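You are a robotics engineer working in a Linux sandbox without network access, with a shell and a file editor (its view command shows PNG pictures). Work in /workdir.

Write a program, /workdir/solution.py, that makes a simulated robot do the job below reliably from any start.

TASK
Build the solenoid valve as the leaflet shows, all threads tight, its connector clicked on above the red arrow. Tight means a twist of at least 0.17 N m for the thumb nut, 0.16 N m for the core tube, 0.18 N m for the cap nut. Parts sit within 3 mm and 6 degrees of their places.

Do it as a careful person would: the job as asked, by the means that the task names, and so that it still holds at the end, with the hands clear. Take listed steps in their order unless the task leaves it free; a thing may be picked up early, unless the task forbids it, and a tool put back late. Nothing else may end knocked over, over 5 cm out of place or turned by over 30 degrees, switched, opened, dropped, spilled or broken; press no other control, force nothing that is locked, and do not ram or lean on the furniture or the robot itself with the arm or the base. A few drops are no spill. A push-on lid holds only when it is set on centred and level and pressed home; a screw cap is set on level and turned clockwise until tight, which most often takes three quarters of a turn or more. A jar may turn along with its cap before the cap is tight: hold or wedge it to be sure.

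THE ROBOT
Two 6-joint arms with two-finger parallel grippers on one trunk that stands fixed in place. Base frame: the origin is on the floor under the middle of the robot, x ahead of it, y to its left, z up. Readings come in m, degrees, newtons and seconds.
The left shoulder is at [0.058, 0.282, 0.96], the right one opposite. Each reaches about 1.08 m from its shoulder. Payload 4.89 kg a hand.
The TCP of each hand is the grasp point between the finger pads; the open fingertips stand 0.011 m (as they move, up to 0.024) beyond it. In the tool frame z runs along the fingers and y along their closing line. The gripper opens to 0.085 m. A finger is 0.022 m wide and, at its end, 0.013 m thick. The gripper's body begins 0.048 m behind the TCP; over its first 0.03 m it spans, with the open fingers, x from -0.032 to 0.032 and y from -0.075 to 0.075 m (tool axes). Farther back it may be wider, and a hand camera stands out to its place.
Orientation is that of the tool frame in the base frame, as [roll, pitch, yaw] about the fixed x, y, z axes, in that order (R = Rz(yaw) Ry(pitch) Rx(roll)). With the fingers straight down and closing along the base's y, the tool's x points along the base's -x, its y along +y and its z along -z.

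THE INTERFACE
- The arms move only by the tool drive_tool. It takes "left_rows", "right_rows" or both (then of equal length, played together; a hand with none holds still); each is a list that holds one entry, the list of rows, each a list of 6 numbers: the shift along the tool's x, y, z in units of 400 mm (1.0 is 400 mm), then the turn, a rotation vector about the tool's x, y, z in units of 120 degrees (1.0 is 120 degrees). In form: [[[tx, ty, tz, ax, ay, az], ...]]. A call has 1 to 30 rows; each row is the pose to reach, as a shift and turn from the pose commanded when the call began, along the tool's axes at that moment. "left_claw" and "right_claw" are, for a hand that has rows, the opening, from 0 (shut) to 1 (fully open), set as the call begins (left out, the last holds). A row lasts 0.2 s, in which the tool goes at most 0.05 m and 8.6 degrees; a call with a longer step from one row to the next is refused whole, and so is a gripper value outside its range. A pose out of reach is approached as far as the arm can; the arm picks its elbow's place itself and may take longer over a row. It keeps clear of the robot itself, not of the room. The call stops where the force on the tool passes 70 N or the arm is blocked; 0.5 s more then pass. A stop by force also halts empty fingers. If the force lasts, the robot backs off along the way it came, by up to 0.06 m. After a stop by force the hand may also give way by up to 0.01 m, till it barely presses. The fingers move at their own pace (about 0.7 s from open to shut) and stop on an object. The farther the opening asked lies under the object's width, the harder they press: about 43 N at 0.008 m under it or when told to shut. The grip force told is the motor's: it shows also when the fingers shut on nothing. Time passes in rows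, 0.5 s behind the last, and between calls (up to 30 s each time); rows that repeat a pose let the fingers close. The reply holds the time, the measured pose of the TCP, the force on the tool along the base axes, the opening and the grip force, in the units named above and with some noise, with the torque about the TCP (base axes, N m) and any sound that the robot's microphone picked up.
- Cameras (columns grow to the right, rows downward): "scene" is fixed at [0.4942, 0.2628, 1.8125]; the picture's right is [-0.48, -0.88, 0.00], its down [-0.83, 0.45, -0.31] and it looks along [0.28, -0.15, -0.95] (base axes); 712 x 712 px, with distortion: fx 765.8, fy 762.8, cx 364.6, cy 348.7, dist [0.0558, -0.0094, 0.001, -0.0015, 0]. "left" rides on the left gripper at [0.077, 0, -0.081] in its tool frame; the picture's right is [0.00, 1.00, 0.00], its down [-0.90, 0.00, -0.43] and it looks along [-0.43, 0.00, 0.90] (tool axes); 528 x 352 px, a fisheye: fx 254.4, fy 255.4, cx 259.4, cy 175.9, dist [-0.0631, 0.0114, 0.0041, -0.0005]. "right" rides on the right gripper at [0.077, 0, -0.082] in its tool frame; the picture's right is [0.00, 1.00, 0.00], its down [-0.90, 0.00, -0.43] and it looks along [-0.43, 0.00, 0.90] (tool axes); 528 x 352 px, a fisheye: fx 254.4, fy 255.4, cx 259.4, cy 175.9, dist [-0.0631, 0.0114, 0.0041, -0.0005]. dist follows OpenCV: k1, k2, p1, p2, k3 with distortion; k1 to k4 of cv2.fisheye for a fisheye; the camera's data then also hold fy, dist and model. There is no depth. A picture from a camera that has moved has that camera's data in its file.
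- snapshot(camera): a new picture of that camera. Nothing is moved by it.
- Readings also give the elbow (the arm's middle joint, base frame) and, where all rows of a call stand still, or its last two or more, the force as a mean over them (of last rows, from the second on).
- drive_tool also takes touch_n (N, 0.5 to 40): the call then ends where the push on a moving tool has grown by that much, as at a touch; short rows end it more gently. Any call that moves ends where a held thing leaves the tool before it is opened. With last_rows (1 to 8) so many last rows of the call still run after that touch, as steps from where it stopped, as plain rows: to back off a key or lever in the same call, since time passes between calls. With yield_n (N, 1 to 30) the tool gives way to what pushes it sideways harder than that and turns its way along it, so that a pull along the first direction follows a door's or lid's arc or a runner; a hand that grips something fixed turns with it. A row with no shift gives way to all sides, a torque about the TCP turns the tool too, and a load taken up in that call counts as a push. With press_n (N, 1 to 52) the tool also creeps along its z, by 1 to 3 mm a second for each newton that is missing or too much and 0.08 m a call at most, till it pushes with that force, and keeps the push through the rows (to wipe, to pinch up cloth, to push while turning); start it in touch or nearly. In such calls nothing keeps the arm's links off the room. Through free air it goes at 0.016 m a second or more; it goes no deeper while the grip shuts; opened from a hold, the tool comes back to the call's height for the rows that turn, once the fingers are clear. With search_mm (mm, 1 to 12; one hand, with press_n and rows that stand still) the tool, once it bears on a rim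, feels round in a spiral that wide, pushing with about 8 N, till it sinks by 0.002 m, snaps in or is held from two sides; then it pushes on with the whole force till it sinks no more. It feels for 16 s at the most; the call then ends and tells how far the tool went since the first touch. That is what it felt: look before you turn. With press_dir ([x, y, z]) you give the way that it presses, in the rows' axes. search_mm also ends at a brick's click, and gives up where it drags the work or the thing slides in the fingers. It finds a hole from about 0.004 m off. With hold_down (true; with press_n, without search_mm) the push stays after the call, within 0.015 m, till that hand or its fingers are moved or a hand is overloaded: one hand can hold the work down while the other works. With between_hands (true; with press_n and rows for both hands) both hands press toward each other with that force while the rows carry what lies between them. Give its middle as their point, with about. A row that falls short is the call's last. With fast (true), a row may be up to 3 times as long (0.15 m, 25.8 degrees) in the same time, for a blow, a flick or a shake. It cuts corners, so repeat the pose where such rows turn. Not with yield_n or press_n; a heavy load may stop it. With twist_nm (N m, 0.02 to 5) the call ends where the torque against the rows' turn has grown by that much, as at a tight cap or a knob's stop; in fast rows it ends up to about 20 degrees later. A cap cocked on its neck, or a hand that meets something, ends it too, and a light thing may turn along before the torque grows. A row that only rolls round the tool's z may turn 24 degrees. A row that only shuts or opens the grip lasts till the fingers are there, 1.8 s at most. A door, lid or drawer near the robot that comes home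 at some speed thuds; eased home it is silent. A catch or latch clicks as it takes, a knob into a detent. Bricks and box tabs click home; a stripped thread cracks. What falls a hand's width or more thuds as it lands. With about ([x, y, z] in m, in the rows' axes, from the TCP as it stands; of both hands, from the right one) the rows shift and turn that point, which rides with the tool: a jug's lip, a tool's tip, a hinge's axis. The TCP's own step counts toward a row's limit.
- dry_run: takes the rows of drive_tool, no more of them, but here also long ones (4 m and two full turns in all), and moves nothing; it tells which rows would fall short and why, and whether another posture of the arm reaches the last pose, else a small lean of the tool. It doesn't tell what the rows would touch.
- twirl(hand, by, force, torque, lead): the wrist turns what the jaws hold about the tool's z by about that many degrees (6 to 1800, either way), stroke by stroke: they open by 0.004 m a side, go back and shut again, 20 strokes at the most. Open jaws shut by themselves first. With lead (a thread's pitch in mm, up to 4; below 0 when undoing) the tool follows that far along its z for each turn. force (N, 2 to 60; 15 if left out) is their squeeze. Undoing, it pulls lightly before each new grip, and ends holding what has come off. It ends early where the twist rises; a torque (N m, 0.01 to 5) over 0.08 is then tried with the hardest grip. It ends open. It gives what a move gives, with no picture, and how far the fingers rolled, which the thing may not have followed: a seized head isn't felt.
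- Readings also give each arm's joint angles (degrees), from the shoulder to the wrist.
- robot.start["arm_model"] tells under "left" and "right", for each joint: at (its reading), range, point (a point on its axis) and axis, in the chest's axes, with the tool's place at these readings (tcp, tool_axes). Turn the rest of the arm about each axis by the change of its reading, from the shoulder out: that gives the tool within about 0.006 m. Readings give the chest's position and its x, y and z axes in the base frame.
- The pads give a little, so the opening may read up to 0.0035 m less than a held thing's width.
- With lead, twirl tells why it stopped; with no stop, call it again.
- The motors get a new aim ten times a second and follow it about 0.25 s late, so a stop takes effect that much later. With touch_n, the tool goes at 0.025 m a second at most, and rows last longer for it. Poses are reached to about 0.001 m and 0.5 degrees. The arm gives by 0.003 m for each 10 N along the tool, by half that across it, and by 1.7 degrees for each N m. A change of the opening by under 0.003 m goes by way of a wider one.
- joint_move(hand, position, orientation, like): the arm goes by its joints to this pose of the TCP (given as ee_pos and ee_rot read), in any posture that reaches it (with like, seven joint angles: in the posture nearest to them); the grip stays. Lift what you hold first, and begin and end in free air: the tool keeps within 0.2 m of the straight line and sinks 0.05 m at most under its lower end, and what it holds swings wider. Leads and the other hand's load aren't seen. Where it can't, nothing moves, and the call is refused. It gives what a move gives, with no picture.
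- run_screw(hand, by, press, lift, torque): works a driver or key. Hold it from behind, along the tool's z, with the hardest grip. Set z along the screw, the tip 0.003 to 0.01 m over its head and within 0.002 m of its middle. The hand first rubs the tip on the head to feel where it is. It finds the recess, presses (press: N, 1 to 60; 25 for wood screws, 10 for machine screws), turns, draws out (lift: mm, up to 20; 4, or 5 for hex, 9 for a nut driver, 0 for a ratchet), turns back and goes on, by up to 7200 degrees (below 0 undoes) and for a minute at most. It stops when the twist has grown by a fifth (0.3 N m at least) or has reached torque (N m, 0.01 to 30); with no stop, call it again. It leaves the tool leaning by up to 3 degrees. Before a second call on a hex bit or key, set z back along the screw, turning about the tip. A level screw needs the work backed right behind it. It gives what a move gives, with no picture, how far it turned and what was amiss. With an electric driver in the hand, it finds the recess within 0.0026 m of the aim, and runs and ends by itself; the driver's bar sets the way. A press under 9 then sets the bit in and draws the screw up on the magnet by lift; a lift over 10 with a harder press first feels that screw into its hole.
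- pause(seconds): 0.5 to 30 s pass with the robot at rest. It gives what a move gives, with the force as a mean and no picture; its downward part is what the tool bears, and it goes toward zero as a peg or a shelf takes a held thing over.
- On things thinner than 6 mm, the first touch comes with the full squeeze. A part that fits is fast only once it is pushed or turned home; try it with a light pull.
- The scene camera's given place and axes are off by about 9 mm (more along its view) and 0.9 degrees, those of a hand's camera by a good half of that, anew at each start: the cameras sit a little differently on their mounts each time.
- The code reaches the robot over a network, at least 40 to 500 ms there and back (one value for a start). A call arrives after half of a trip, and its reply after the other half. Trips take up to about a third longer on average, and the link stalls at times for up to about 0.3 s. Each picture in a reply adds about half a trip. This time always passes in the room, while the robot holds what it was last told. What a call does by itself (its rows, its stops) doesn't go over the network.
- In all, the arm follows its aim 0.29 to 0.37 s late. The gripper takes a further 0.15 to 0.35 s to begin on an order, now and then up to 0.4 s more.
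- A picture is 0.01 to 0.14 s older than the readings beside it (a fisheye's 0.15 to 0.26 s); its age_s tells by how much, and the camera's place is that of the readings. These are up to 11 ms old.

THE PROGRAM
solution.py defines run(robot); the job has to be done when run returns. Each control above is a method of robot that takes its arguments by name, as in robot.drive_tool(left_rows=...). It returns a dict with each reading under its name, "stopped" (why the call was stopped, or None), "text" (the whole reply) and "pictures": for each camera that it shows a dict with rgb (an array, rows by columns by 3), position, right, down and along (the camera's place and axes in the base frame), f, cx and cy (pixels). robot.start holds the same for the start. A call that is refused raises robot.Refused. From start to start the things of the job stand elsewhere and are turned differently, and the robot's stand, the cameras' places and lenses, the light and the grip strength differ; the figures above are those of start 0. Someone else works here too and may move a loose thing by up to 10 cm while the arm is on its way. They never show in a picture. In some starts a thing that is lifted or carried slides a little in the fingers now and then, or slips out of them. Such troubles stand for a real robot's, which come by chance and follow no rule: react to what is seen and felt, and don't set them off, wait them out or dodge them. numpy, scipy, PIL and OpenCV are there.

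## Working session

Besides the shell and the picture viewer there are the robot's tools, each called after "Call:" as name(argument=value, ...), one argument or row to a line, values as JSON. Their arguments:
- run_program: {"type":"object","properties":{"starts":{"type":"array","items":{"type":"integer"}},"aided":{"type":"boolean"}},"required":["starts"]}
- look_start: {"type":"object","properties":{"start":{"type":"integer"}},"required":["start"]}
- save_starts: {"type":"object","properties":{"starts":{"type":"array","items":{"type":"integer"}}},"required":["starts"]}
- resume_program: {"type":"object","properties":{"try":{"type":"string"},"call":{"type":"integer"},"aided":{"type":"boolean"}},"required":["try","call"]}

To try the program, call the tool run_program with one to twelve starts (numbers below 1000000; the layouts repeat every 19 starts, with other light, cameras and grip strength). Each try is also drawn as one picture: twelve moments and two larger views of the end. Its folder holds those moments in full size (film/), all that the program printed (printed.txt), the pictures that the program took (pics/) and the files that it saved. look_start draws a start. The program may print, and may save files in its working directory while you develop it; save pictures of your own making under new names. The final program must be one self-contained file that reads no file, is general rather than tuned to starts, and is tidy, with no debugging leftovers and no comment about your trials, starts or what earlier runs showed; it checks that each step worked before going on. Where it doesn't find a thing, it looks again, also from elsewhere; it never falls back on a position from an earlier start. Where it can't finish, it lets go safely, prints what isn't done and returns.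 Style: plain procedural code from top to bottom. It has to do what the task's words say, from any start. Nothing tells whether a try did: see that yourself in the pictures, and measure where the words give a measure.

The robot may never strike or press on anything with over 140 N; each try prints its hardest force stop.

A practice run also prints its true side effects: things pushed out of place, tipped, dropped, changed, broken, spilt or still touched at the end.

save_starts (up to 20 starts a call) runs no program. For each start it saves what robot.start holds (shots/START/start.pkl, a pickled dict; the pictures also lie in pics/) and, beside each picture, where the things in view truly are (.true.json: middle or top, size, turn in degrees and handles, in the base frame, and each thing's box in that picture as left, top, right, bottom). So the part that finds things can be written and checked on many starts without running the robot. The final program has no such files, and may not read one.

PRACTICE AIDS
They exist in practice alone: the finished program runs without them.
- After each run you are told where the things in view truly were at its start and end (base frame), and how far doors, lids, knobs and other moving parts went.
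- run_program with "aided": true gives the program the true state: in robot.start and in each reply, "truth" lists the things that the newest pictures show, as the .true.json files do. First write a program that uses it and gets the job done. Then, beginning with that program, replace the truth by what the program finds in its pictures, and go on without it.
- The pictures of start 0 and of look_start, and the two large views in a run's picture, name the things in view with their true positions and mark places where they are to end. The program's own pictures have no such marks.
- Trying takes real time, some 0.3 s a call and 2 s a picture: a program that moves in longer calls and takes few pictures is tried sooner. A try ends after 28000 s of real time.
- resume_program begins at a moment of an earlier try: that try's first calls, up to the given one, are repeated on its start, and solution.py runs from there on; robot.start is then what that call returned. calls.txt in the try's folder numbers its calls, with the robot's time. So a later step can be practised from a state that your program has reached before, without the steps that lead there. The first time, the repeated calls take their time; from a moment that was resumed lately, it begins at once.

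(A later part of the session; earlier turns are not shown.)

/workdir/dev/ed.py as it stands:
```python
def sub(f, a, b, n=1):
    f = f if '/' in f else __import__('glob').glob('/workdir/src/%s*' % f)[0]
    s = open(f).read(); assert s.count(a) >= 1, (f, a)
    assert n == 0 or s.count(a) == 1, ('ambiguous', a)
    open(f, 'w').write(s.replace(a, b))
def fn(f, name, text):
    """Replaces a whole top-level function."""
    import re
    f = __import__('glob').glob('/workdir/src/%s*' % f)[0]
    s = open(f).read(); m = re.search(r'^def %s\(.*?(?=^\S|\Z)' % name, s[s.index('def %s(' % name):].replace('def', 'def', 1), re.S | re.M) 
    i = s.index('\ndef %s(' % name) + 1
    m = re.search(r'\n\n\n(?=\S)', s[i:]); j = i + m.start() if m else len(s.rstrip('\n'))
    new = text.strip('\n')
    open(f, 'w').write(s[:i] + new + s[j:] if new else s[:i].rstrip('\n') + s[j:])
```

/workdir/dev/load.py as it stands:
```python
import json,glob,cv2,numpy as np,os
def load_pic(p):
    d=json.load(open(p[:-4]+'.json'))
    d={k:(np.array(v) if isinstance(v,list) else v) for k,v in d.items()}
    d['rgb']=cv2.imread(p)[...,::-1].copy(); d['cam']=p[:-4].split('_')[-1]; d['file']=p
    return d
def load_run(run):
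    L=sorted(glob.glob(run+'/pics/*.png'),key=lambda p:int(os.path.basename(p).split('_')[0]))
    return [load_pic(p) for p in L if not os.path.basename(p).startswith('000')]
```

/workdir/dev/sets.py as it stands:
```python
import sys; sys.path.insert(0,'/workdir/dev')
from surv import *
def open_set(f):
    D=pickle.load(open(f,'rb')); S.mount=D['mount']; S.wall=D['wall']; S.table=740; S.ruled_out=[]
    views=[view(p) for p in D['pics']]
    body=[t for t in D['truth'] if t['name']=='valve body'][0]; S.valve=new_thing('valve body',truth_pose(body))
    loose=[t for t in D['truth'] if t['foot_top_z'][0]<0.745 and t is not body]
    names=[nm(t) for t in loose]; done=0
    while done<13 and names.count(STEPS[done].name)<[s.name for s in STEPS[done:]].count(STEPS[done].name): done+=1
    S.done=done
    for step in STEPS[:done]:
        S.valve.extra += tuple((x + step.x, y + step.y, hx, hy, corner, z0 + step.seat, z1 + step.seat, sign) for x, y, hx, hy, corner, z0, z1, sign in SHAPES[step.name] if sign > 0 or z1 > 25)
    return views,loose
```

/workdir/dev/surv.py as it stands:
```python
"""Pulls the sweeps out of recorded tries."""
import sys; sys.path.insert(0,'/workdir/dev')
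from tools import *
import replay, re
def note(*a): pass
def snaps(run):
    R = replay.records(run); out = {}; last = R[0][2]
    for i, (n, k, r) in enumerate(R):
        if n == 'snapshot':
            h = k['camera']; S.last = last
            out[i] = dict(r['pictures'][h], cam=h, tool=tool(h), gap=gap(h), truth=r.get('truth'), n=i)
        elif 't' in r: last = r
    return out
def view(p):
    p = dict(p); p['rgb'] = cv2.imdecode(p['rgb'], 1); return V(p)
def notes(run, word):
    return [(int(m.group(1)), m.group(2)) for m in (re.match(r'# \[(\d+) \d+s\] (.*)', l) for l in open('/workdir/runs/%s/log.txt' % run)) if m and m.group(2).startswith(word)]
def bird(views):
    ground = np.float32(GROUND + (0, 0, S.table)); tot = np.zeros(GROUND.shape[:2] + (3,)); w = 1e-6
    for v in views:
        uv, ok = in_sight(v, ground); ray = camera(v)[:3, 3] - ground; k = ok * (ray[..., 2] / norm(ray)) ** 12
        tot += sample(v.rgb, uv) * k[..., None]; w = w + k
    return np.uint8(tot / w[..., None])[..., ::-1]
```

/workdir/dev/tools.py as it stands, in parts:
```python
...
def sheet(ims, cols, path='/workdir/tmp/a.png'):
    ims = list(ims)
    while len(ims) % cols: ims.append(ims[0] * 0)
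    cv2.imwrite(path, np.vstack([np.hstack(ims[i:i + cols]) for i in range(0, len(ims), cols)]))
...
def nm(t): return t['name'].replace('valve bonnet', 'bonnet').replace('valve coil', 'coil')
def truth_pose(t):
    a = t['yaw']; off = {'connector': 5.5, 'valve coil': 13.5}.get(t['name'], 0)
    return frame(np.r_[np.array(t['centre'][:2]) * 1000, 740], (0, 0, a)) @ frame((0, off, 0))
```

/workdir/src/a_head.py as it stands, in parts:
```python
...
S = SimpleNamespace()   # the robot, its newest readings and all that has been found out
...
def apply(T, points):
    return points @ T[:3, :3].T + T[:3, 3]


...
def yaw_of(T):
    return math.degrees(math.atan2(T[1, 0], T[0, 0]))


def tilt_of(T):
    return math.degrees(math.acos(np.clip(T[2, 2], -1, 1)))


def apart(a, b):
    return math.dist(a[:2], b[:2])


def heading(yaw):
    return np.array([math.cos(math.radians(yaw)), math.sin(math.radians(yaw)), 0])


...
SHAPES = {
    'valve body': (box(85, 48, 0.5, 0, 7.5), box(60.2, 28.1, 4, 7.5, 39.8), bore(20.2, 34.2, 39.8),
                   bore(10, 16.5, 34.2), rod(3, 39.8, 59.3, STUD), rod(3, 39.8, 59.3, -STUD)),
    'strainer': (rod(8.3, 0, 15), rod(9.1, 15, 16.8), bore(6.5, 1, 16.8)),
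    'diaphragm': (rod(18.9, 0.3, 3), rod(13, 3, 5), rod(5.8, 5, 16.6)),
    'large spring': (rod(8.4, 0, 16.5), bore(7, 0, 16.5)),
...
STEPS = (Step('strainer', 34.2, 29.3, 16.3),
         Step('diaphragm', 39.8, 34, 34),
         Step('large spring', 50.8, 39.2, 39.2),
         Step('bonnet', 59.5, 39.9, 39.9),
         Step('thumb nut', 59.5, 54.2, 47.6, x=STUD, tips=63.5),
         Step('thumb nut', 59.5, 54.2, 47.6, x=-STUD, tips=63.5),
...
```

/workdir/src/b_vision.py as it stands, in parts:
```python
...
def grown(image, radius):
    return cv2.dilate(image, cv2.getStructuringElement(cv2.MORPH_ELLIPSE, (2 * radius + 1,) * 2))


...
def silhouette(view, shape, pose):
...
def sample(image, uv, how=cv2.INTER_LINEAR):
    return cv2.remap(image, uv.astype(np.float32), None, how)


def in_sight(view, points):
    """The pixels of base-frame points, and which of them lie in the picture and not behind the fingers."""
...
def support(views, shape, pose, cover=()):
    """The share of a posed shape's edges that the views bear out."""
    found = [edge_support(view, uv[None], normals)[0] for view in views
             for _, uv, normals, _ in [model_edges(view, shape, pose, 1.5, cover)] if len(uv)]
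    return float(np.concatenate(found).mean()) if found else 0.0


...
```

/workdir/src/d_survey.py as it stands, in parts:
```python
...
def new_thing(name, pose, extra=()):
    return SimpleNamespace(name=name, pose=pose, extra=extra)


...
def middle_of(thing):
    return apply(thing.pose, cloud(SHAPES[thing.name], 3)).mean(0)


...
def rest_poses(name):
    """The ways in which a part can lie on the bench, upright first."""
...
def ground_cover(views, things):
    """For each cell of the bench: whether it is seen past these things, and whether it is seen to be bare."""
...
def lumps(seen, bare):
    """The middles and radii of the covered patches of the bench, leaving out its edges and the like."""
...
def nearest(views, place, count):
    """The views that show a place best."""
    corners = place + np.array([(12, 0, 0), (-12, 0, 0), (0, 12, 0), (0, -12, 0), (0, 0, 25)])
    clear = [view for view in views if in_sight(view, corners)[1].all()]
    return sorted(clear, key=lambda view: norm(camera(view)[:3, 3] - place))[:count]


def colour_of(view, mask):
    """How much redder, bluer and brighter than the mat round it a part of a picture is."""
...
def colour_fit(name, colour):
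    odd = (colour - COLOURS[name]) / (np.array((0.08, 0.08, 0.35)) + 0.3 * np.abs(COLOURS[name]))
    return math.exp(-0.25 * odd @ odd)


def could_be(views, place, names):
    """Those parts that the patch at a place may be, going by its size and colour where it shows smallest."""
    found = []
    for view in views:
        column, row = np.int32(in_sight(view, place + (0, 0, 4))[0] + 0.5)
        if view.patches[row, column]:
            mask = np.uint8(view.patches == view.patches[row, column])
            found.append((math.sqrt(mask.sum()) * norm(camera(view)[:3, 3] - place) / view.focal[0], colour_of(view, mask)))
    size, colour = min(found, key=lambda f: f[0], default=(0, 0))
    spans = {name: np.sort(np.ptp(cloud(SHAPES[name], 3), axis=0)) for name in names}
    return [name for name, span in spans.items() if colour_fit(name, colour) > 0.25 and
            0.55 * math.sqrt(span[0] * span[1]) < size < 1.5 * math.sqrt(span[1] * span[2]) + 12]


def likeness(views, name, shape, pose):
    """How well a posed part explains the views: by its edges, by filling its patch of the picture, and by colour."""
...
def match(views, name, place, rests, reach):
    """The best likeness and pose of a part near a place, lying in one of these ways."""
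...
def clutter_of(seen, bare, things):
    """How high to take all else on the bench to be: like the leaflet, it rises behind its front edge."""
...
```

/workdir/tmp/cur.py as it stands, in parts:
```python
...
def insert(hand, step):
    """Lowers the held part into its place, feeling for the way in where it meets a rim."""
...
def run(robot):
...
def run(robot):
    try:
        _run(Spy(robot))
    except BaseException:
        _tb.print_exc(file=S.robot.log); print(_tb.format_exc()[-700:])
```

```bash
cd /workdir; for r in 011_start4 011_start23; do echo == $r; tail -n 1 runs/$r/printed.txt | tr '}' '\n' | cut -c1-170; grep -n -A14 'pick valve coil' runs/$r/printed.txt | cut -c1-150 | tail -n 16;  grep -A40 'pick coil ring' runs/$r/printed.txt | cut -c1-150 | head -n 34; done
```

```text
== 011_start4
[{'name': 'valve body', 'centre': [0.767, 0.079, 0.77], 'size': [0.17, 0.096, 0.06], 'yaw': 85.0, 'tilt': 0, 'foot_top_z': [0.74, 0.8]
, {'name': 'connector', 'centre': [0.808, 0.076, 0.842], 'size': [0.026, 0.033, 0.03], 'yaw': 85.0, 'tilt': 0, 'foot_top_z': [0.827, 0.857]
]
116:[423 771s] pick valve coil right
117-[429 779s] found [809.33 -56.89 739.49] 11.440290584975273 0.8414118744744251
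118-[439 791s]   centre [1.05, 1.14, 0.41, 0.61, 0.56, 1.23, 0.34, 0.86]
119-[440 793s] held [ 0.29  0.   43.91] 43.8
120-[445 800s] hover
121-[448 802s]   centre [1.02, 0.26, 0.24]
122-[449 804s]   down [  0.33  -0.07 129.  ] [-0.1 -0.5 -2.1] False
123-[450 806s]   down [ -0.7    0.34 120.  ] [ 1.2 -1.7 -2.1] False
124-[458 815s]   centre [0.78, 0.66, 0.64, 0.8, 0.54, 0.4, 0.47, 0.63]
125-[459 817s]   down [  0.33  -0.77 112.4 ] [ 0.3  0.6 -2.7] False
126-[462 820s]   centre [0.84, 0.39, 0.82, 0.06]
127-[463 822s]   down [  0.54  -0.8  104.4 ] [ 0.3  0.  -2.9] False
128-[464 823s]   centre [0.96, 0.17]
129-[465 825s]   down [ 0.34  0.5  96.9 ] [ 0.3  0.1 -1.4] False
130-[472 832s]   centre [0.61, 0.68, 0.47, 0.75, 0.82, 0.85, 0.85, 0.16]
[478 838s] pick coil ring right
[484 848s] found [ 787.52 -224.03  739.49] -174.00000000000003 0.8203025743313335
[488 853s]   centre [0.69, 0.69, 0.3]
[489 855s] held [-0.16  0.   24.91] 31.6
[494 862s] hover
[503 871s]   centre [0.42, 0.92, 0.61, 0.49, 0.84, 0.61, 0.56, 0.43]
[504 873s]   down [  0.17  -0.49 122.  ] [-0.3  0.8 -0.6] True
[508 878s] placed coil ring
[{'name': 'valve body', 'centre': [0.767, 0.079, 0.77], 'size': [0.17, 0.096, 0.06], 'yaw': 85.0, 'tilt': 0, 'foot_top_z': [0.74, 0.8]}, {'name': 'coi
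[509 878s] pick cap nut right
[515 887s] found [701.84 -85.58 739.49] -82.0 0.6920888589916014
[525 900s]   centre [0.77, 0.58, 0.58, 0.58, 0.58, 0.55, 0.55, 0.88]
[526 902s] held [ 0.06  0.   27.11] 27.7
[531 909s] hover
[540 918s]   centre [1.01, 0.51, 1.16, 0.31, 0.31, 0.84, 0.3, 0.31]
[541 919s]   down [  0.33   0.55 136.11] [ 0.  -0.1  0.5] True
[543 948s]   twirl None [ -0.87   0.34 135.21] ['fingers rolled: 360.0', 'strokes: 4']
[{'name': 'valve body', 'centre': [0.767, 0.079, 0.77], 'size': [0.17, 0.096, 0.06], 'yaw': 85.0, 'tilt': 0, 'foot_top_z': [0.74, 0.8]}, {'name': 'cap
[545 978s]   twirl None [ -0.82   0.53 134.11] ['fingers rolled: 360.0', 'strokes: 4']
[{'name': 'valve body', 'centre': [0.767, 0.079, 0.77], 'size': [0.17, 0.096, 0.06], 'yaw': 85.0, 'tilt': 0, 'foot_top_z': [0.74, 0.8]}, {'name': 'cap
[547 1007s]   twirl None [ -0.12   0.62 133.51] ['fingers rolled: 360.0', 'strokes: 4']
[{'name': 'valve body', 'centre': [0.767, 0.079, 0.77], 'size': [0.17, 0.096, 0.06], 'yaw': 85.0, 'tilt': 0, 'foot_top_z': [0.74, 0.8]}, {'name': 'cap
[549 1037s]   twirl None [ -0.12   0.66 132.81] ['fingers rolled: 360.0', 'strokes: 4']
[{'name': 'valve body', 'centre': [0.767, 0.079, 0.77], 'size': [0.17, 0.096, 0.06], 'yaw': 85.0, 'tilt': 0, 'foot_top_z': [0.74, 0.8]}, {'name': 'cap
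[551 1066s]   twirl None [  0.22   0.59 131.82] ['fingers rolled: 360.0', 'strokes: 4']
[{'name': 'valve body', 'centre': [0.767, 0.079, 0.77], 'size': [0.17, 0.096, 0.06], 'yaw': 85.0, 'tilt': 0, 'foot_top_z': [0.74, 0.8]}, {'name': 'cap
[553 1096s]   twirl None [  0.24   0.74 131.13] ['fingers rolled: 360.0', 'strokes: 4']
[{'name': 'valve body', 'centre': [0.767, 0.079, 0.77], 'size': [0.17, 0.096, 0.06], 'yaw': 85.0, 'tilt': 0, 'foot_top_z': [0.74, 0.8]}, {'name': 'cap
[555 1112s]   twirl the twist at the wrist rose to the torque asked for [  0.43   0.66 130.74] ['fingers rolled: 80.0', 'strokes: 3', 'stopped: the tw
[{'name': 'valve body', 'centre': [0.767, 0.079, 0.77], 'size': [0.17, 0.096, 0.06], 'yaw': 85.0, 'tilt': 0, 'foot_top_z': [0.74, 0.8]}, {'name': 'cap
[559 1117s] placed cap nut
[{'name': 'valve body', 'centre': [0.767, 0.079, 0.77], 'size': [0.17, 0.096, 0.06], 'yaw': 85.0, 'tilt': 0, 'foot_top_z': [0.74, 0.8]}, {'name': 'cap
[560 1117s] pick connector right
[567 1130s] found [ 641.75 -321.95  739.49] -103.66460784022156 0.6438443691128837
== 011_start23
[{'name': 'valve body', 'centre': [0.767, 0.079, 0.77], 'size': [0.17, 0.096, 0.06], 'yaw': 84.0, 'tilt': 0, 'foot_top_z': [0.74, 0.8]
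, {'name': 'connector', 'centre': [0.808, 0.076, 0.844], 'size': [0.026, 0.033, 0.03], 'yaw': 84.0, 'tilt': 0, 'foot_top_z': [0.829, 0.859]
]
107:[406 642s] pick valve coil right
108-[412 651s] found [809.42 -56.06 740.18] 11.483842806680183 0.8239302603692861
109-[422 666s]   centre [0.7, 0.81, 0.81, 0.94, 0.96, 0.58, 0.74, 0.6]
110-[423 669s] held [ 0.54  0.   44.42] 44.0
111-[428 676s] hover
112-[431 679s]   centre [0.21, 0.89, 0.14]
113-[432 681s]   down [ -0.62   0.87 130.  ] [-1.8  0.3 -1.6] False
114-[433 683s]   centre [1.07, 0.28]
115-[434 684s]   down [  0.68   0.37 127.2 ] [-0.5 -0.1 -0.1] True
116-[437 688s] placed valve coil
117-[{'name': 'valve body', 'centre': [0.767, 0.079, 0.77], 'size': [0.17, 0.096, 0.06], 'yaw': 85.0, 'tilt': 0, 'foot_top_z': [0.74, 0.8]}, {'name': 
118-[438 688s] pick coil ring right
119-[444 699s] found [ 787.23 -223.25  740.18] -174.00000000000003 0.8050933353449566
120-[452 710s]   centre [0.95, 0.57, 0.57, 0.85, 0.65, 0.3, 0.17]
121-[453 713s] held [ 0.09  0.   25.42] 31.6
[438 688s] pick coil ring right
[444 699s] found [ 787.23 -223.25  740.18] -174.00000000000003 0.8050933353449566
[452 710s]   centre [0.95, 0.57, 0.57, 0.85, 0.65, 0.3, 0.17]
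[453 713s] held [ 0.09  0.   25.42] 31.6
[458 721s] hover
[467 732s]   centre [0.65, 0.69, 0.44, 0.44, 0.44, 0.38, 0.37, 0.67]
[468 734s]   down [ -0.06   0.27 121.1 ] [ 0.3 -0.2  0.6] True
[472 740s] placed coil ring
[{'name': 'valve body', 'centre': [0.767, 0.079, 0.77], 'size': [0.17, 0.096, 0.06], 'yaw': 85.0, 'tilt': 0, 'foot_top_z': [0.74, 0.8]}, {'name': 'coi
[473 740s] pick cap nut right
[479 750s] found [701.96 -84.95 740.18] -81.99999999999997 0.6932366178340582
[489 764s]   centre [0.92, 0.69, 0.76, 0.77, 0.73, 0.73, 0.46, 0.38]
[490 767s] held [-0.35  0.   26.12] 27.799999999999997
[495 774s] hover
[504 785s]   centre [0.83, 0.65, 0.65, 0.78, 0.78, 0.62, 0.62, 0.4]
[505 786s]   down [  0.14  -0.48 137.5 ] [0.5 0.9 0.7] True
[507 818s]   twirl None [  0.64  -1.12 136.2 ] ['fingers rolled: 360.0', 'strokes: 4']
[{'name': 'valve body', 'centre': [0.767, 0.079, 0.77], 'size': [0.17, 0.096, 0.06], 'yaw': 85.0, 'tilt': 0, 'foot_top_z': [0.74, 0.8]}, {'name': 'cap
[509 849s]   twirl None [  0.33  -1.05 135.3 ] ['fingers rolled: 360.0', 'strokes: 4']
[{'name': 'valve body', 'centre': [0.767, 0.079, 0.77], 'size': [0.17, 0.096, 0.06], 'yaw': 85.0, 'tilt': 0, 'foot_top_z': [0.74, 0.8]}, {'name': 'cap
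[511 882s]   twirl None [  0.5   -1.28 134.11] ['fingers rolled: 360.0', 'strokes: 4']
[{'name': 'valve body', 'centre': [0.767, 0.079, 0.77], 'size': [0.17, 0.096, 0.06], 'yaw': 84.0, 'tilt': 0, 'foot_top_z': [0.74, 0.8]}, {'name': 'cap
[513 914s]   twirl None [  0.35  -1.28 133.21] ['fingers rolled: 360.0', 'strokes: 4']
[{'name': 'valve body', 'centre': [0.767, 0.079, 0.77], 'size': [0.17, 0.096, 0.06], 'yaw': 84.0, 'tilt': 0, 'foot_top_z': [0.74, 0.8]}, {'name': 'cap
[515 948s]   twirl None [  0.41  -1.37 131.91] ['fingers rolled: 360.0', 'strokes: 4']
[{'name': 'valve body', 'centre': [0.767, 0.079, 0.77], 'size': [0.17, 0.096, 0.06], 'yaw': 84.0, 'tilt': 0, 'foot_top_z': [0.74, 0.8]}, {'name': 'cap
[517 981s]   twirl None [  0.31  -1.32 131.11] ['fingers rolled: 360.0', 'strokes: 4']
[{'name': 'valve body', 'centre': [0.767, 0.079, 0.77], 'size': [0.17, 0.096, 0.06], 'yaw': 84.0, 'tilt': 0, 'foot_top_z': [0.74, 0.8]}, {'name': 'cap
[519 1013s]   twirl None [  0.85  -1.03 129.01] ['fingers rolled: 360.0', 'strokes: 4']
[{'name': 'valve body', 'centre': [0.767, 0.079, 0.77], 'size': [0.17, 0.096, 0.06], 'yaw': 84.0, 'tilt': 0, 'foot_top_z': [0.74, 0.8]}, {'name': 'cap
[521 1046s]   twirl None [  1.87  -1.27 128.11] ['fingers rolled: 360.0', 'strokes: 4']
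[{'name': 'valve body', 'centre': [0.767, 0.079, 0.77], 'size': [0.17, 0.096, 0.06], 'yaw': 84.0, 'tilt': 0, 'foot_top_z': [0.74, 0.8]}, {'name': 'cap
[525 1051s] placed cap nut
[{'name': 'valve body', 'centre': [0.767, 0.079, 0.77], 'size': [0.17, 0.096, 0.06], 'yaw': 84.0, 'tilt': 0, 'foot_top_z': [0.74, 0.8]}, {'name': 'cap
```

```bash
cd /workdir; for r in 011_start4 011_start23; do echo == $r; python3 - <<E
import ast
for l in open('runs/$r/printed.txt'):
    if l.startswith("[{'name'"):
        T=ast.literal_eval(l); 
        if any(t['name'] in('cap nut','coil ring','valve coil','connector') and t['foot_top_z'][0]>0.8 for t in T): print([(t['name'][:9],t['centre'],t['yaw'],t['foot_top_z']) for t in T[1:] if t['foot_top_z'][0]>0.8], T[0]['yaw'])
E
done; ls runs/011_start4/film | head -20
```

```text
== 011_start4
[('valve coi', [0.779, 0.078, 0.836], 87.0, [0.815, 0.857])] 85.0
[('coil ring', [0.766, 0.079, 0.862], -172.0, [0.857, 0.866])] 85.0
[('cap nut', [0.767, 0.08, 0.88], -64.0, [0.873, 0.888])] 85.0
[('cap nut', [0.766, 0.079, 0.879], -64.0, [0.871, 0.886])] 85.0
[('cap nut', [0.767, 0.08, 0.878], -65.0, [0.87, 0.885])] 85.0
[('cap nut', [0.767, 0.08, 0.876], -66.0, [0.869, 0.884])] 85.0
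[('cap nut', [0.767, 0.08, 0.875], -68.0, [0.868, 0.883])] 85.0
[('cap nut', [0.767, 0.08, 0.874], -75.0, [0.866, 0.881])] 85.0
[('cap nut', [0.767, 0.08, 0.874], 165.0, [0.866, 0.881])] 85.0
[('cap nut', [0.767, 0.08, 0.874], 165.0, [0.866, 0.881])] 85.0
[('connector', [0.808, 0.076, 0.842], 85.0, [0.827, 0.857])] 85.0
== 011_start23
[('valve coi', [0.78, 0.078, 0.84], 87.0, [0.819, 0.861])] 85.0
[('coil ring', [0.767, 0.08, 0.866], -173.0, [0.861, 0.87])] 85.0
[('cap nut', [0.767, 0.079, 0.884], -80.0, [0.876, 0.891])] 85.0
[('cap nut', [0.767, 0.079, 0.883], -78.0, [0.875, 0.89])] 85.0
[('cap nut', [0.767, 0.079, 0.881], -76.0, [0.874, 0.889])] 84.0
[('cap nut', [0.767, 0.079, 0.88], -75.0, [0.873, 0.888])] 84.0
[('cap nut', [0.767, 0.079, 0.879], -75.0, [0.871, 0.886])] 84.0
[('cap nut', [0.767, 0.079, 0.878], -75.0, [0.87, 0.885])] 84.0
[('cap nut', [0.767, 0.079, 0.877], -75.0, [0.869, 0.884])] 84.0
[('cap nut', [0.767, 0.079, 0.876], -74.0, [0.868, 0.883])] 84.0
[('cap nut', [0.767, 0.079, 0.876], -74.0, [0.868, 0.883])] 84.0
[('connector', [0.808, 0.076, 0.844], 84.0, [0.829, 0.859])] 84.0
00_0s.png
01_41s.png
02_85s.png
03_116s.png
04_165s.png
05_231s.png
06_353s.png
07_507s.png
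08_730s.png
09_853s.png
10_1007s.png
11_1181s.png
```

```bash
cd /workdir; python3 - <<E
import ast
on=False
for l in open('runs/011_start23/printed.txt'):
    if 'pick plunger' in l: on=True
    if 'pick coil ring' in l: break
    if not on: continue
    if l.startswith("[{'name'"):
        T=ast.literal_eval(l); print('    ',[(t['name'][:9],t['centre'],t['yaw'],t['tilt'],t['foot_top_z']) for t in T[1:] if t['foot_top_z'][0]>0.76])
    elif 'centre [' not in l: print(l[:170].rstrip())
E
```

```text
[314 482s] pick plunger left
[320 493s] found [654.18 111.9  739.25] -96.99999999999996 0.6986633313665935
[330 508s] held [-0.09  0.   41.55] 14.4
[335 515s] hover
[338 518s]   down [-0.34 -0.51 68.3 ] [ 0.9 -0.4 -0.5] True
[342 524s] placed plunger
     [('plunger', [0.769, 0.074, 0.823], -102.0, 20, [0.801, 0.845])]
[345 529s] pick small spring right
[350 538s] found [ 732.13 -329.24  740.18] -15.000000000000043 0.32740888863201284
[360 553s] held [ 0.37  0.   28.02] 11.2
[365 562s] hover
[369 567s]   down [ 0.86 -0.48 97.2 ] [-0.5  0.2  1.3] True
[373 573s] placed small spring
     []
[374 573s] pick core tube right
[380 584s] found [ 895.47 -333.36  740.18] 172.99999999999991 0.6896608179333956
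[383 590s] held [-0.5   0.   64.62] 18.599999999999998
[388 600s] hover
[398 612s]   down [ -0.23  -0.33 102.71] [-0.1  0.4 -1.2] False
[399 614s]   down [ -0.23  -0.63 100.81] [-0.3  0.5 -0.3] True
[401 636s]   twirl the grip shut on nothing [-0.62 -0.46 99.2 ] ['fingers rolled: 120.0', 'strokes: 2', 'stopped: the grip shut on nothing']
     [('core tube', [0.766, 0.079, 0.843], 53.0, 0, [0.806, 0.88])]
[405 642s] placed core tube
     [('core tube', [0.766, 0.079, 0.843], 53.0, 0, [0.806, 0.88])]
[406 642s] pick valve coil right
[412 651s] found [809.42 -56.06 740.18] 11.483842806680183 0.8239302603692861
[423 669s] held [ 0.54  0.   44.42] 44.0
[428 676s] hover
[432 681s]   down [ -0.62   0.87 130.  ] [-1.8  0.3 -1.6] False
[434 684s]   down [  0.68   0.37 127.2 ] [-0.5 -0.1 -0.1] True
[437 688s] placed valve coil
     [('valve coi', [0.78, 0.078, 0.84], 87.0, 0, [0.819, 0.861])]
```

```bash
cd /workdir; python3 - <<'E'
import sys; sys.path.insert(0,'dev')
from ed import *
sub('d',"default=(0, 0))\n    spans","default=(0, np.zeros(3)))\n    spans")
E
cat > tmp/x.py <<'E'
import sys; sys.path.insert(0,'/workdir/dev')
from sets import *
def gleam(views,pose):
    ring=np.array([heading(a) for a in range(0,360,15)]); out=[]
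    for v in views:
        rim,hole=(np.log(sample(v.rgb,in_sight(v,apply(pose,r*ring+(0,0,16.6)))[0][None])[0].mean(1)+12) for r in (7.8,2.5))
        out.append(np.percentile(rim,30)-hole.mean())
    return np.array(out)
for f in sorted(glob.glob('/workdir/tmp/set/*'))[::2]:
    views,loose=open_set(f); o=[]
    for name in ('strainer','large spring'):
        t=[t for t in loose if nm(t)==name]
        if not t: continue
        pose=truth_pose(t[0]); vs=nearest(views,pose[:3,3],4)
        for model in ('strainer','large spring'):
            s,p=match(vs,model,pose[:3,3],[np.eye(4)],10)
            if p is not None: o.append('%s/%s %.2f g%.2f'%(name[:3],model[:3],s,gleam(vs,p).mean()))
    print(f[-18:-4],' | '.join(o))
E
OMP_NUM_THREADS=1 python3 tmp/x.py
```

```text
15_start0_0006 str/str 0.67 g0.98 | str/lar 0.57 g1.00 | lar/str 0.40 g0.09 | lar/lar 0.51 g0.10
15_start0_0305 
15_start0_0480 
15_start0_0570 
5_start13_0006 str/str 0.56 g1.02 | str/lar 0.50 g1.08 | lar/str 0.41 g0.15 | lar/lar 0.48 g0.15
5_start13_0101 str/str 0.57 g0.98 | str/lar 0.51 g1.02 | lar/str 0.39 g0.19 | lar/lar 0.44 g0.18
5_start13_0234 str/str 0.63 g1.11 | str/lar 0.54 g1.07 | lar/str 0.33 g0.09 | lar/lar 0.39 g0.09
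5_start16_0070 str/str 0.07 g0.37 | str/lar 0.08 g0.51 | lar/str 0.26 g0.11 | lar/lar 0.31 g0.13
5_start16_0154 str/str 0.42 g0.74 | str/lar 0.45 g0.73 | lar/str 0.27 g0.22 | lar/lar 0.35 g0.19
5_start16_0215 str/str 0.46 g0.68 | str/lar 0.48 g0.65 | lar/str 0.33 g0.21 | lar/lar 0.33 g0.17
5_start16_0275 str/str 0.42 g0.72 | str/lar 0.45 g0.73 | lar/str 0.28 g0.08 | lar/lar 0.33 g0.12
5_start16_0336 str/str 0.41 g0.71 | str/lar 0.43 g0.69 | lar/str 0.29 g0.20 | lar/lar 0.35 g0.19
15_start2_0124 lar/str 0.31 g0.10 | lar/lar 0.32 g0.08
15_start2_0185 lar/str 0.36 g0.06 | lar/lar 0.47 g0.08
```

```bash
cd /workdir; cat > tmp/x.py <<'E'
import sys; sys.path.insert(0,'/workdir/dev')
from sets import *
views,loose=open_set('/workdir/tmp/set/015_start16_0070.pkl')
t=[t for t in loose if nm(t)=='strainer'][0]; pose=truth_pose(t); print(t)
vs=nearest(views,pose[:3,3],4); ims=[]
for v in vs:
    im=v.rgb.astype(np.uint8)[...,::-1].copy(); m=im.copy(); m[v.mat==0]=(m[v.mat==0]*0.5+(0,0,120)).astype(np.uint8)
    uv=in_sight(v,pose[:3,3])[0]; cv2.circle(m,(int(uv[0]),int(uv[1])),18,(0,255,255),1); ims.append(m)
    print(v.hand, support([v],SHAPES['strainer'],pose), likeness([v],'strainer',SHAPES['strainer'],pose))
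sheet(ims,2)
E
OMP_NUM_THREADS=1 python3 tmp/x.py
```

```text
{'name': 'strainer', 'centre': [0.92, -0.016, 0.748], 'size': [0.018, 0.018, 0.017], 'yaw': 90.0, 'tilt': 0, 'foot_top_z': [0.74, 0.757]}
right 0.2202129350015108 0.04229120705831134
left 0.30280986337237376 0.05470670069033006
```

View /workdir/tmp/a.png

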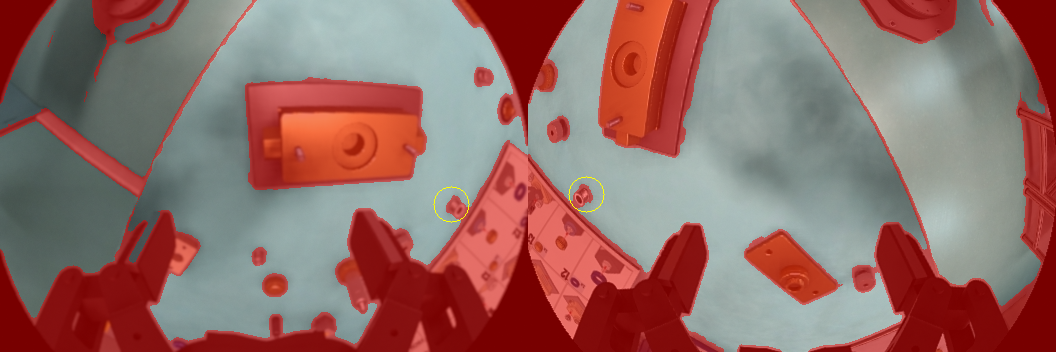

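```bash
cd /workdir; python3 - <<'E'
import sys; sys.path.insert(0,'dev')
from ed import *
fn('d','likeness','''
def has_bright_rim(views, pose):
    """Tells the strainer from the large spring, which stands as wide and as high."""
    ring, gleam = np.array([heading(angle) for angle in range(0, 360, 15)]), []
    for view in views:
        rim, hole = (sample(view.rgb, in_sight(view, apply(pose, radius * ring + (0, 0, 16.6)))[0][None])[0].mean(1) + 12
                     for radius in (7.8, 2.5))
        gleam.append(np.percentile(rim, 30) / hole.mean())
    return np.mean(gleam) > 1.45


def likeness(views, name, shape, pose):
    """How well a posed part explains the views: by its edges, by filling its patch of the picture, and by colour."""
    fills, colours = [], []
    for view in views:
        mask = np.uint8(silhouette(view, shape, pose) > view.fingers)
        labels = view.patches[mask > 0]
        if labels.any():
            left, top, width, height = cv2.boundingRect(mask)
            crop = np.s_[max(top - 20, 0):top + height + 20, max(left - 20, 0):left + width + 20]
            beyond = np.isin(view.patches[crop], labels[labels > 0]) > grown(mask[crop], 3)
            fills.append((labels > 0).sum() / (len(labels) + beyond.sum()))
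            colours.append(colour_of(view, mask))
    if not fills:
        return 0.0
    score = support(views, shape, pose) * np.mean(sorted(fills)[len(fills) // 3:]) * colour_fit(name, np.mean(colours, 0))
    if name in ('strainer', 'large spring') and tilt_of(pose) < 5 and has_bright_rim(views, pose) != (name == 'strainer'):
        return score / 2
    return score * len(fills) / len(views)
''')
fn('d','recognise','''
def recognise(views, things, wanted, upright, least):
    """Adds to the things those wanted parts that a patch on the bench resembles enough, the likeliest first."""
    offers = []
    for place, radius in lumps(*ground_cover(views, things)) if wanted else ():
        chosen = nearest(views, place, 4)
        for name in could_be(chosen, place, set(wanted)):
            wide, long = (max(pick(prism[2:4]) for prism in SHAPES[name]) for pick in (min, max))
            if (wide / 2 if upright else min(wide / 2, 4)) < radius < wide + 16 and \\
                    not any(name == other and apart(place, there) < 15 for other, there in S.ruled_out):
                rests = rest_poses(name)[:1 if upright else None]
                offers.append((*match(chosen, name, place, rests, long - wide + 14), name))
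    for score, pose, name in sorted(offers, key=lambda offer: -offer[0]):
        if score > least and name in wanted:
            thing = new_thing(name, pose, S.valve.extra if name == 'valve body' else ())
            if all(apart(middle_of(thing), middle_of(other)) > 18 for other in things):
                wanted.remove(name)
                things.append(thing)
                note('seen', name, round(score, 2), pose[:3, 3], round(yaw_of(pose)), round(tilt_of(pose)))
''')
E
cat > dev/rec_test.py <<'E'
"""Recognition on cached sweeps."""
import sys; sys.path.insert(0,'/workdir/dev')
from sets import *
import tools
seen=[]
def note(*a): seen.append(a)
tools.note=note
for f in sys.argv[1:]:
    views,loose=open_set(f); t0=time.process_time(); seen.clear(); true_valve=S.valve.pose
    things=[]; wanted=[s.name for s in STEPS[S.done:]]
    recognise(views,things,['valve body'],True,0.25); t1=time.process_time()
    if not things: print(f[-18:-4],'NO VALVE'); continue
    recognise(views,things,wanted,True,0.35); t2=time.process_time()
    recognise(views,things,wanted,not os.environ.get('LIE'),0.16); t3=time.process_time()
    out=['valve %.2f off %.1f'%(seen[0][2],apart(things[0].pose[:3,3],true_valve[:3,3]))]
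    for th,a in zip(things[1:],seen[1:]):
        d=min([apart(middle_of(th) if tilt_of(th.pose)>5 else th.pose[:3,3],truth_pose(t)[:3,3]) for t in loose if nm(t)==th.name] or [999])
        if d>4 or a[2]<0.25 or tilt_of(th.pose)>5: out.append('%s %.2f off %.0f tilt %.0f'%(th.name,a[2],d,tilt_of(th.pose)))
    print(f[-18:-4],'done',S.done,'cpu %.0f %.0f %.0f'%(t1-t0,t2-t1,t3-t2),'; '.join(out),'MISSING %s'%wanted if wanted else '',flush=True)
    pickle.dump((things,clutter_of(*ground_cover(views,things),things),S.done),open(f.replace('/set/','/score/'),'wb'))
E
export OMP_NUM_THREADS=1; F=(tmp/set/*.pkl); python3 dev/rec_test.py $(ls $PWD/tmp/set/*.pkl | awk 'NR%2==1') > tmp/o1 2>&1 & python3 dev/rec_test.py $(ls $PWD/tmp/set/*.pkl | awk 'NR%2==0') > tmp/o2 2>&1; wait; sort tmp/o1 tmp/o2
```

```text
Still running in the background as job /tmp/bash_jobs.1000/daad1adaec18 (pid 4063).
```

```bash
cat /tmp/bash_jobs.1000/daad1adaec18/stdout /tmp/bash_jobs.1000/daad1adaec18/stderr
```

```text
15_start0_0006 done 0 cpu 15 42 4 valve 0.68 off 0.7 
15_start0_0247 done 6 cpu 27 15 5 valve 0.53 off 1.3; small spring 0.23 off 1 tilt 0 
15_start0_0305 done 7 cpu 43 12 0 valve 0.65 off 0.9 
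15_start0_0398 done 8 cpu 28 11 0 valve 0.62 off 1.0 
15_start0_0480 done 9 cpu 28 9 0 valve 0.50 off 1.3 
15_start0_0525 done 9 cpu 37 9 0 valve 0.65 off 0.9 
15_start0_0570 done 9 cpu 25 9 0 valve 0.60 off 1.0 
15_start0_0616 done 9 cpu 35 9 0 valve 0.49 off 1.2 
15_start2_0006 done 0 cpu 15 45 4 valve 0.72 off 0.4 
15_start2_0124 done 2 cpu 15 29 6 valve 0.62 off 0.2 
15_start2_0155 done 2 cpu 19 31 4 valve 0.74 off 1.0 
15_start2_0185 done 2 cpu 20 34 4 valve 0.75 off 0.5 
15_start2_0216 done 2 cpu 12 28 6 valve 0.63 off 0.2 
5_start13_0006 done 0 cpu 16 42 4 valve 0.61 off 0.9 
5_start13_0036 done 0 cpu 12 44 4 valve 0.49 off 1.5 
5_start13_0101 done 0 cpu 12 37 0 valve 0.63 off 0.8 
5_start13_0203 done 0 cpu 13 37 5 valve 0.60 off 0.7 
5_start13_0234 done 0 cpu 12 38 5 valve 0.55 off 1.3 MISSING ['core tube']
5_start16_0006 done 0 cpu 12 39 4 valve 0.65 off 1.8 
5_start16_0070 done 0 cpu 13 29 9 valve 0.64 off 1.3 MISSING ['strainer']
5_start16_0105 done 0 cpu 18 54 5 valve 0.60 off 1.0 
5_start16_0154 done 0 cpu 13 52 6 valve 0.64 off 1.4 
5_start16_0184 done 0 cpu 19 47 7 valve 0.65 off 1.5; thumb nut 0.22 off 0 tilt 0 
5_start16_0215 done 0 cpu 20 59 7 valve 0.61 off 0.7 
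5_start16_0245 done 0 cpu 15 44 4 valve 0.63 off 1.2 
5_start16_0275 done 0 cpu 18 46 8 valve 0.65 off 1.5; thumb nut 0.22 off 1 tilt 0 
5_start16_0306 NO VALVE
5_start16_0336 done 0 cpu 14 36 4 valve 0.60 off 2.2 
```

```bash
cd /workdir; export OMP_NUM_THREADS=1; cat > tmp/x.py <<'E'
import sys; sys.path.insert(0,'/workdir/dev')
from sets import *
import tools; tools.note=lambda *a:None
ims=[]
for f,name in (('015_start16_0306','valve body'),('015_start13_0234','core tube')):
    views,loose=open_set('/workdir/tmp/set/%s.pkl'%f)
    pose=S.valve.pose if name=='valve body' else truth_pose([t for t in loose if nm(t)==name][0])
    seen,bare=ground_cover(views,[] if name=='valve body' else [S.valve])
    for place,r in lumps(seen,bare):
        if apart(place,pose[:3,3])<70: print(f,place,r,could_be(nearest(views,place,4),place,[name]))
    vs=nearest(views,pose[:3,3],4)
    for v in (vs*4)[:2]:
        im=v.rgb.astype(np.uint8)[...,::-1].copy(); m=im.copy(); m[v.mat==0]=(m[v.mat==0]*0.5+(0,0,120)).astype(np.uint8)
        uv=in_sight(v,pose[:3,3])[0]; cv2.circle(m,(int(uv[0]),int(uv[1])),18,(0,255,255),1); ims.append(m)
    print([ (round(support([v],SHAPES[name],pose),2), round(likeness([v],name,SHAPES[name],pose),2)) for v in vs])
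sheet(ims,2)
import cProfile,pstats
views,loose=open_set('/workdir/tmp/set/015_start0_0006.pkl'); things=[]
cProfile.run("recognise(views,things,['valve body'],True,0.25); recognise(views,things,[s.name for s in STEPS],True,0.35)",'/tmp/prof'); pstats.Stats('/tmp/prof').sort_stats('cumtime').print_stats(16)
E
python3 tmp/x.py | cut -c1-150 | grep -v '^$'
```

```text
015_start16_0306 [680 -42 740] 21.1814 ['valve body']
015_start16_0306 [756 -66 740] 15.5938 ['valve body']
015_start16_0306 [ 712 -104  740] 12.793799 ['valve body']
015_start16_0306 [736 -86 740] 11.5876 ['valve body']
015_start16_0306 [716  -2 740] 9.993799 ['valve body']
015_start16_0306 [728 -44 740] 5.6 ['valve body']
015_start16_0306 [718 -38 740] 5.6 ['valve body']
015_start16_0306 [742 -40 740] 4.0 ['valve body']
015_start16_0306 [736 -30 740] 4.0 ['valve body']
015_start16_0306 [726 -26 740] 4.0 ['valve body']
015_start16_0306 [676 -80 740] 4.0 []
[(0.54, np.float64(0.13)), (0.48, np.float64(0.18)), (0.67, np.float64(0.61)), (0.7, np.float64(0.68))]
015_start13_0234 [ 866 -108  740] 19.1814 []
015_start13_0234 [ 798 -124  740] 9.993799 ['core tube']
[(0.66, np.float64(0.27)), (0.47, np.float64(0.1)), (0.65, np.float64(0.18))]
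Mon Dec 21 13:33:57 2026    /tmp/prof
         7378640 function calls (7378196 primitive calls) in 56.260 seconds
   Ordered by: cumulative time
   List reduced from 290 to 16 due to restriction <16>
   ncalls  tottime  percall  cumtime  percall filename:lineno(function)
        1    0.000    0.000   56.261   56.261 {built-in method builtins.exec}
        1    0.000    0.000   56.261   56.261 <string>:1(<module>)
        2    0.009    0.005   56.261   28.130 sol:737(recognise)
      100    0.031    0.000   48.697    0.487 sol:722(match)
     4978    0.882    0.000   30.912    0.006 sol:290(model_edges)
     1219    1.319    0.001   25.450    0.021 sol:328(slide)
     4978    2.173    0.000   23.916    0.005 sol:92(seen_edges)
      112    0.331    0.003   14.481    0.129 sol:343(fit)
     4978    2.234    0.000   12.771    0.003 sol:114(hidden)
     9956    9.721    0.001   10.248    0.001 sol:69(inside)
      262    0.350    0.001    8.693    0.033 sol:702(likeness)
     6431    1.558    0.000    8.208    0.001 sol:279(in_sight)
     3522    2.155    0.001    6.235    0.002 sol:304(edge_support)
      262    0.015    0.000    5.900    0.023 sol:321(support)
        2    0.553    0.276    5.695    2.848 sol:631(ground_cover)
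     5242    0.048    0.000    5.226    0.001 sol:275(sample)
```

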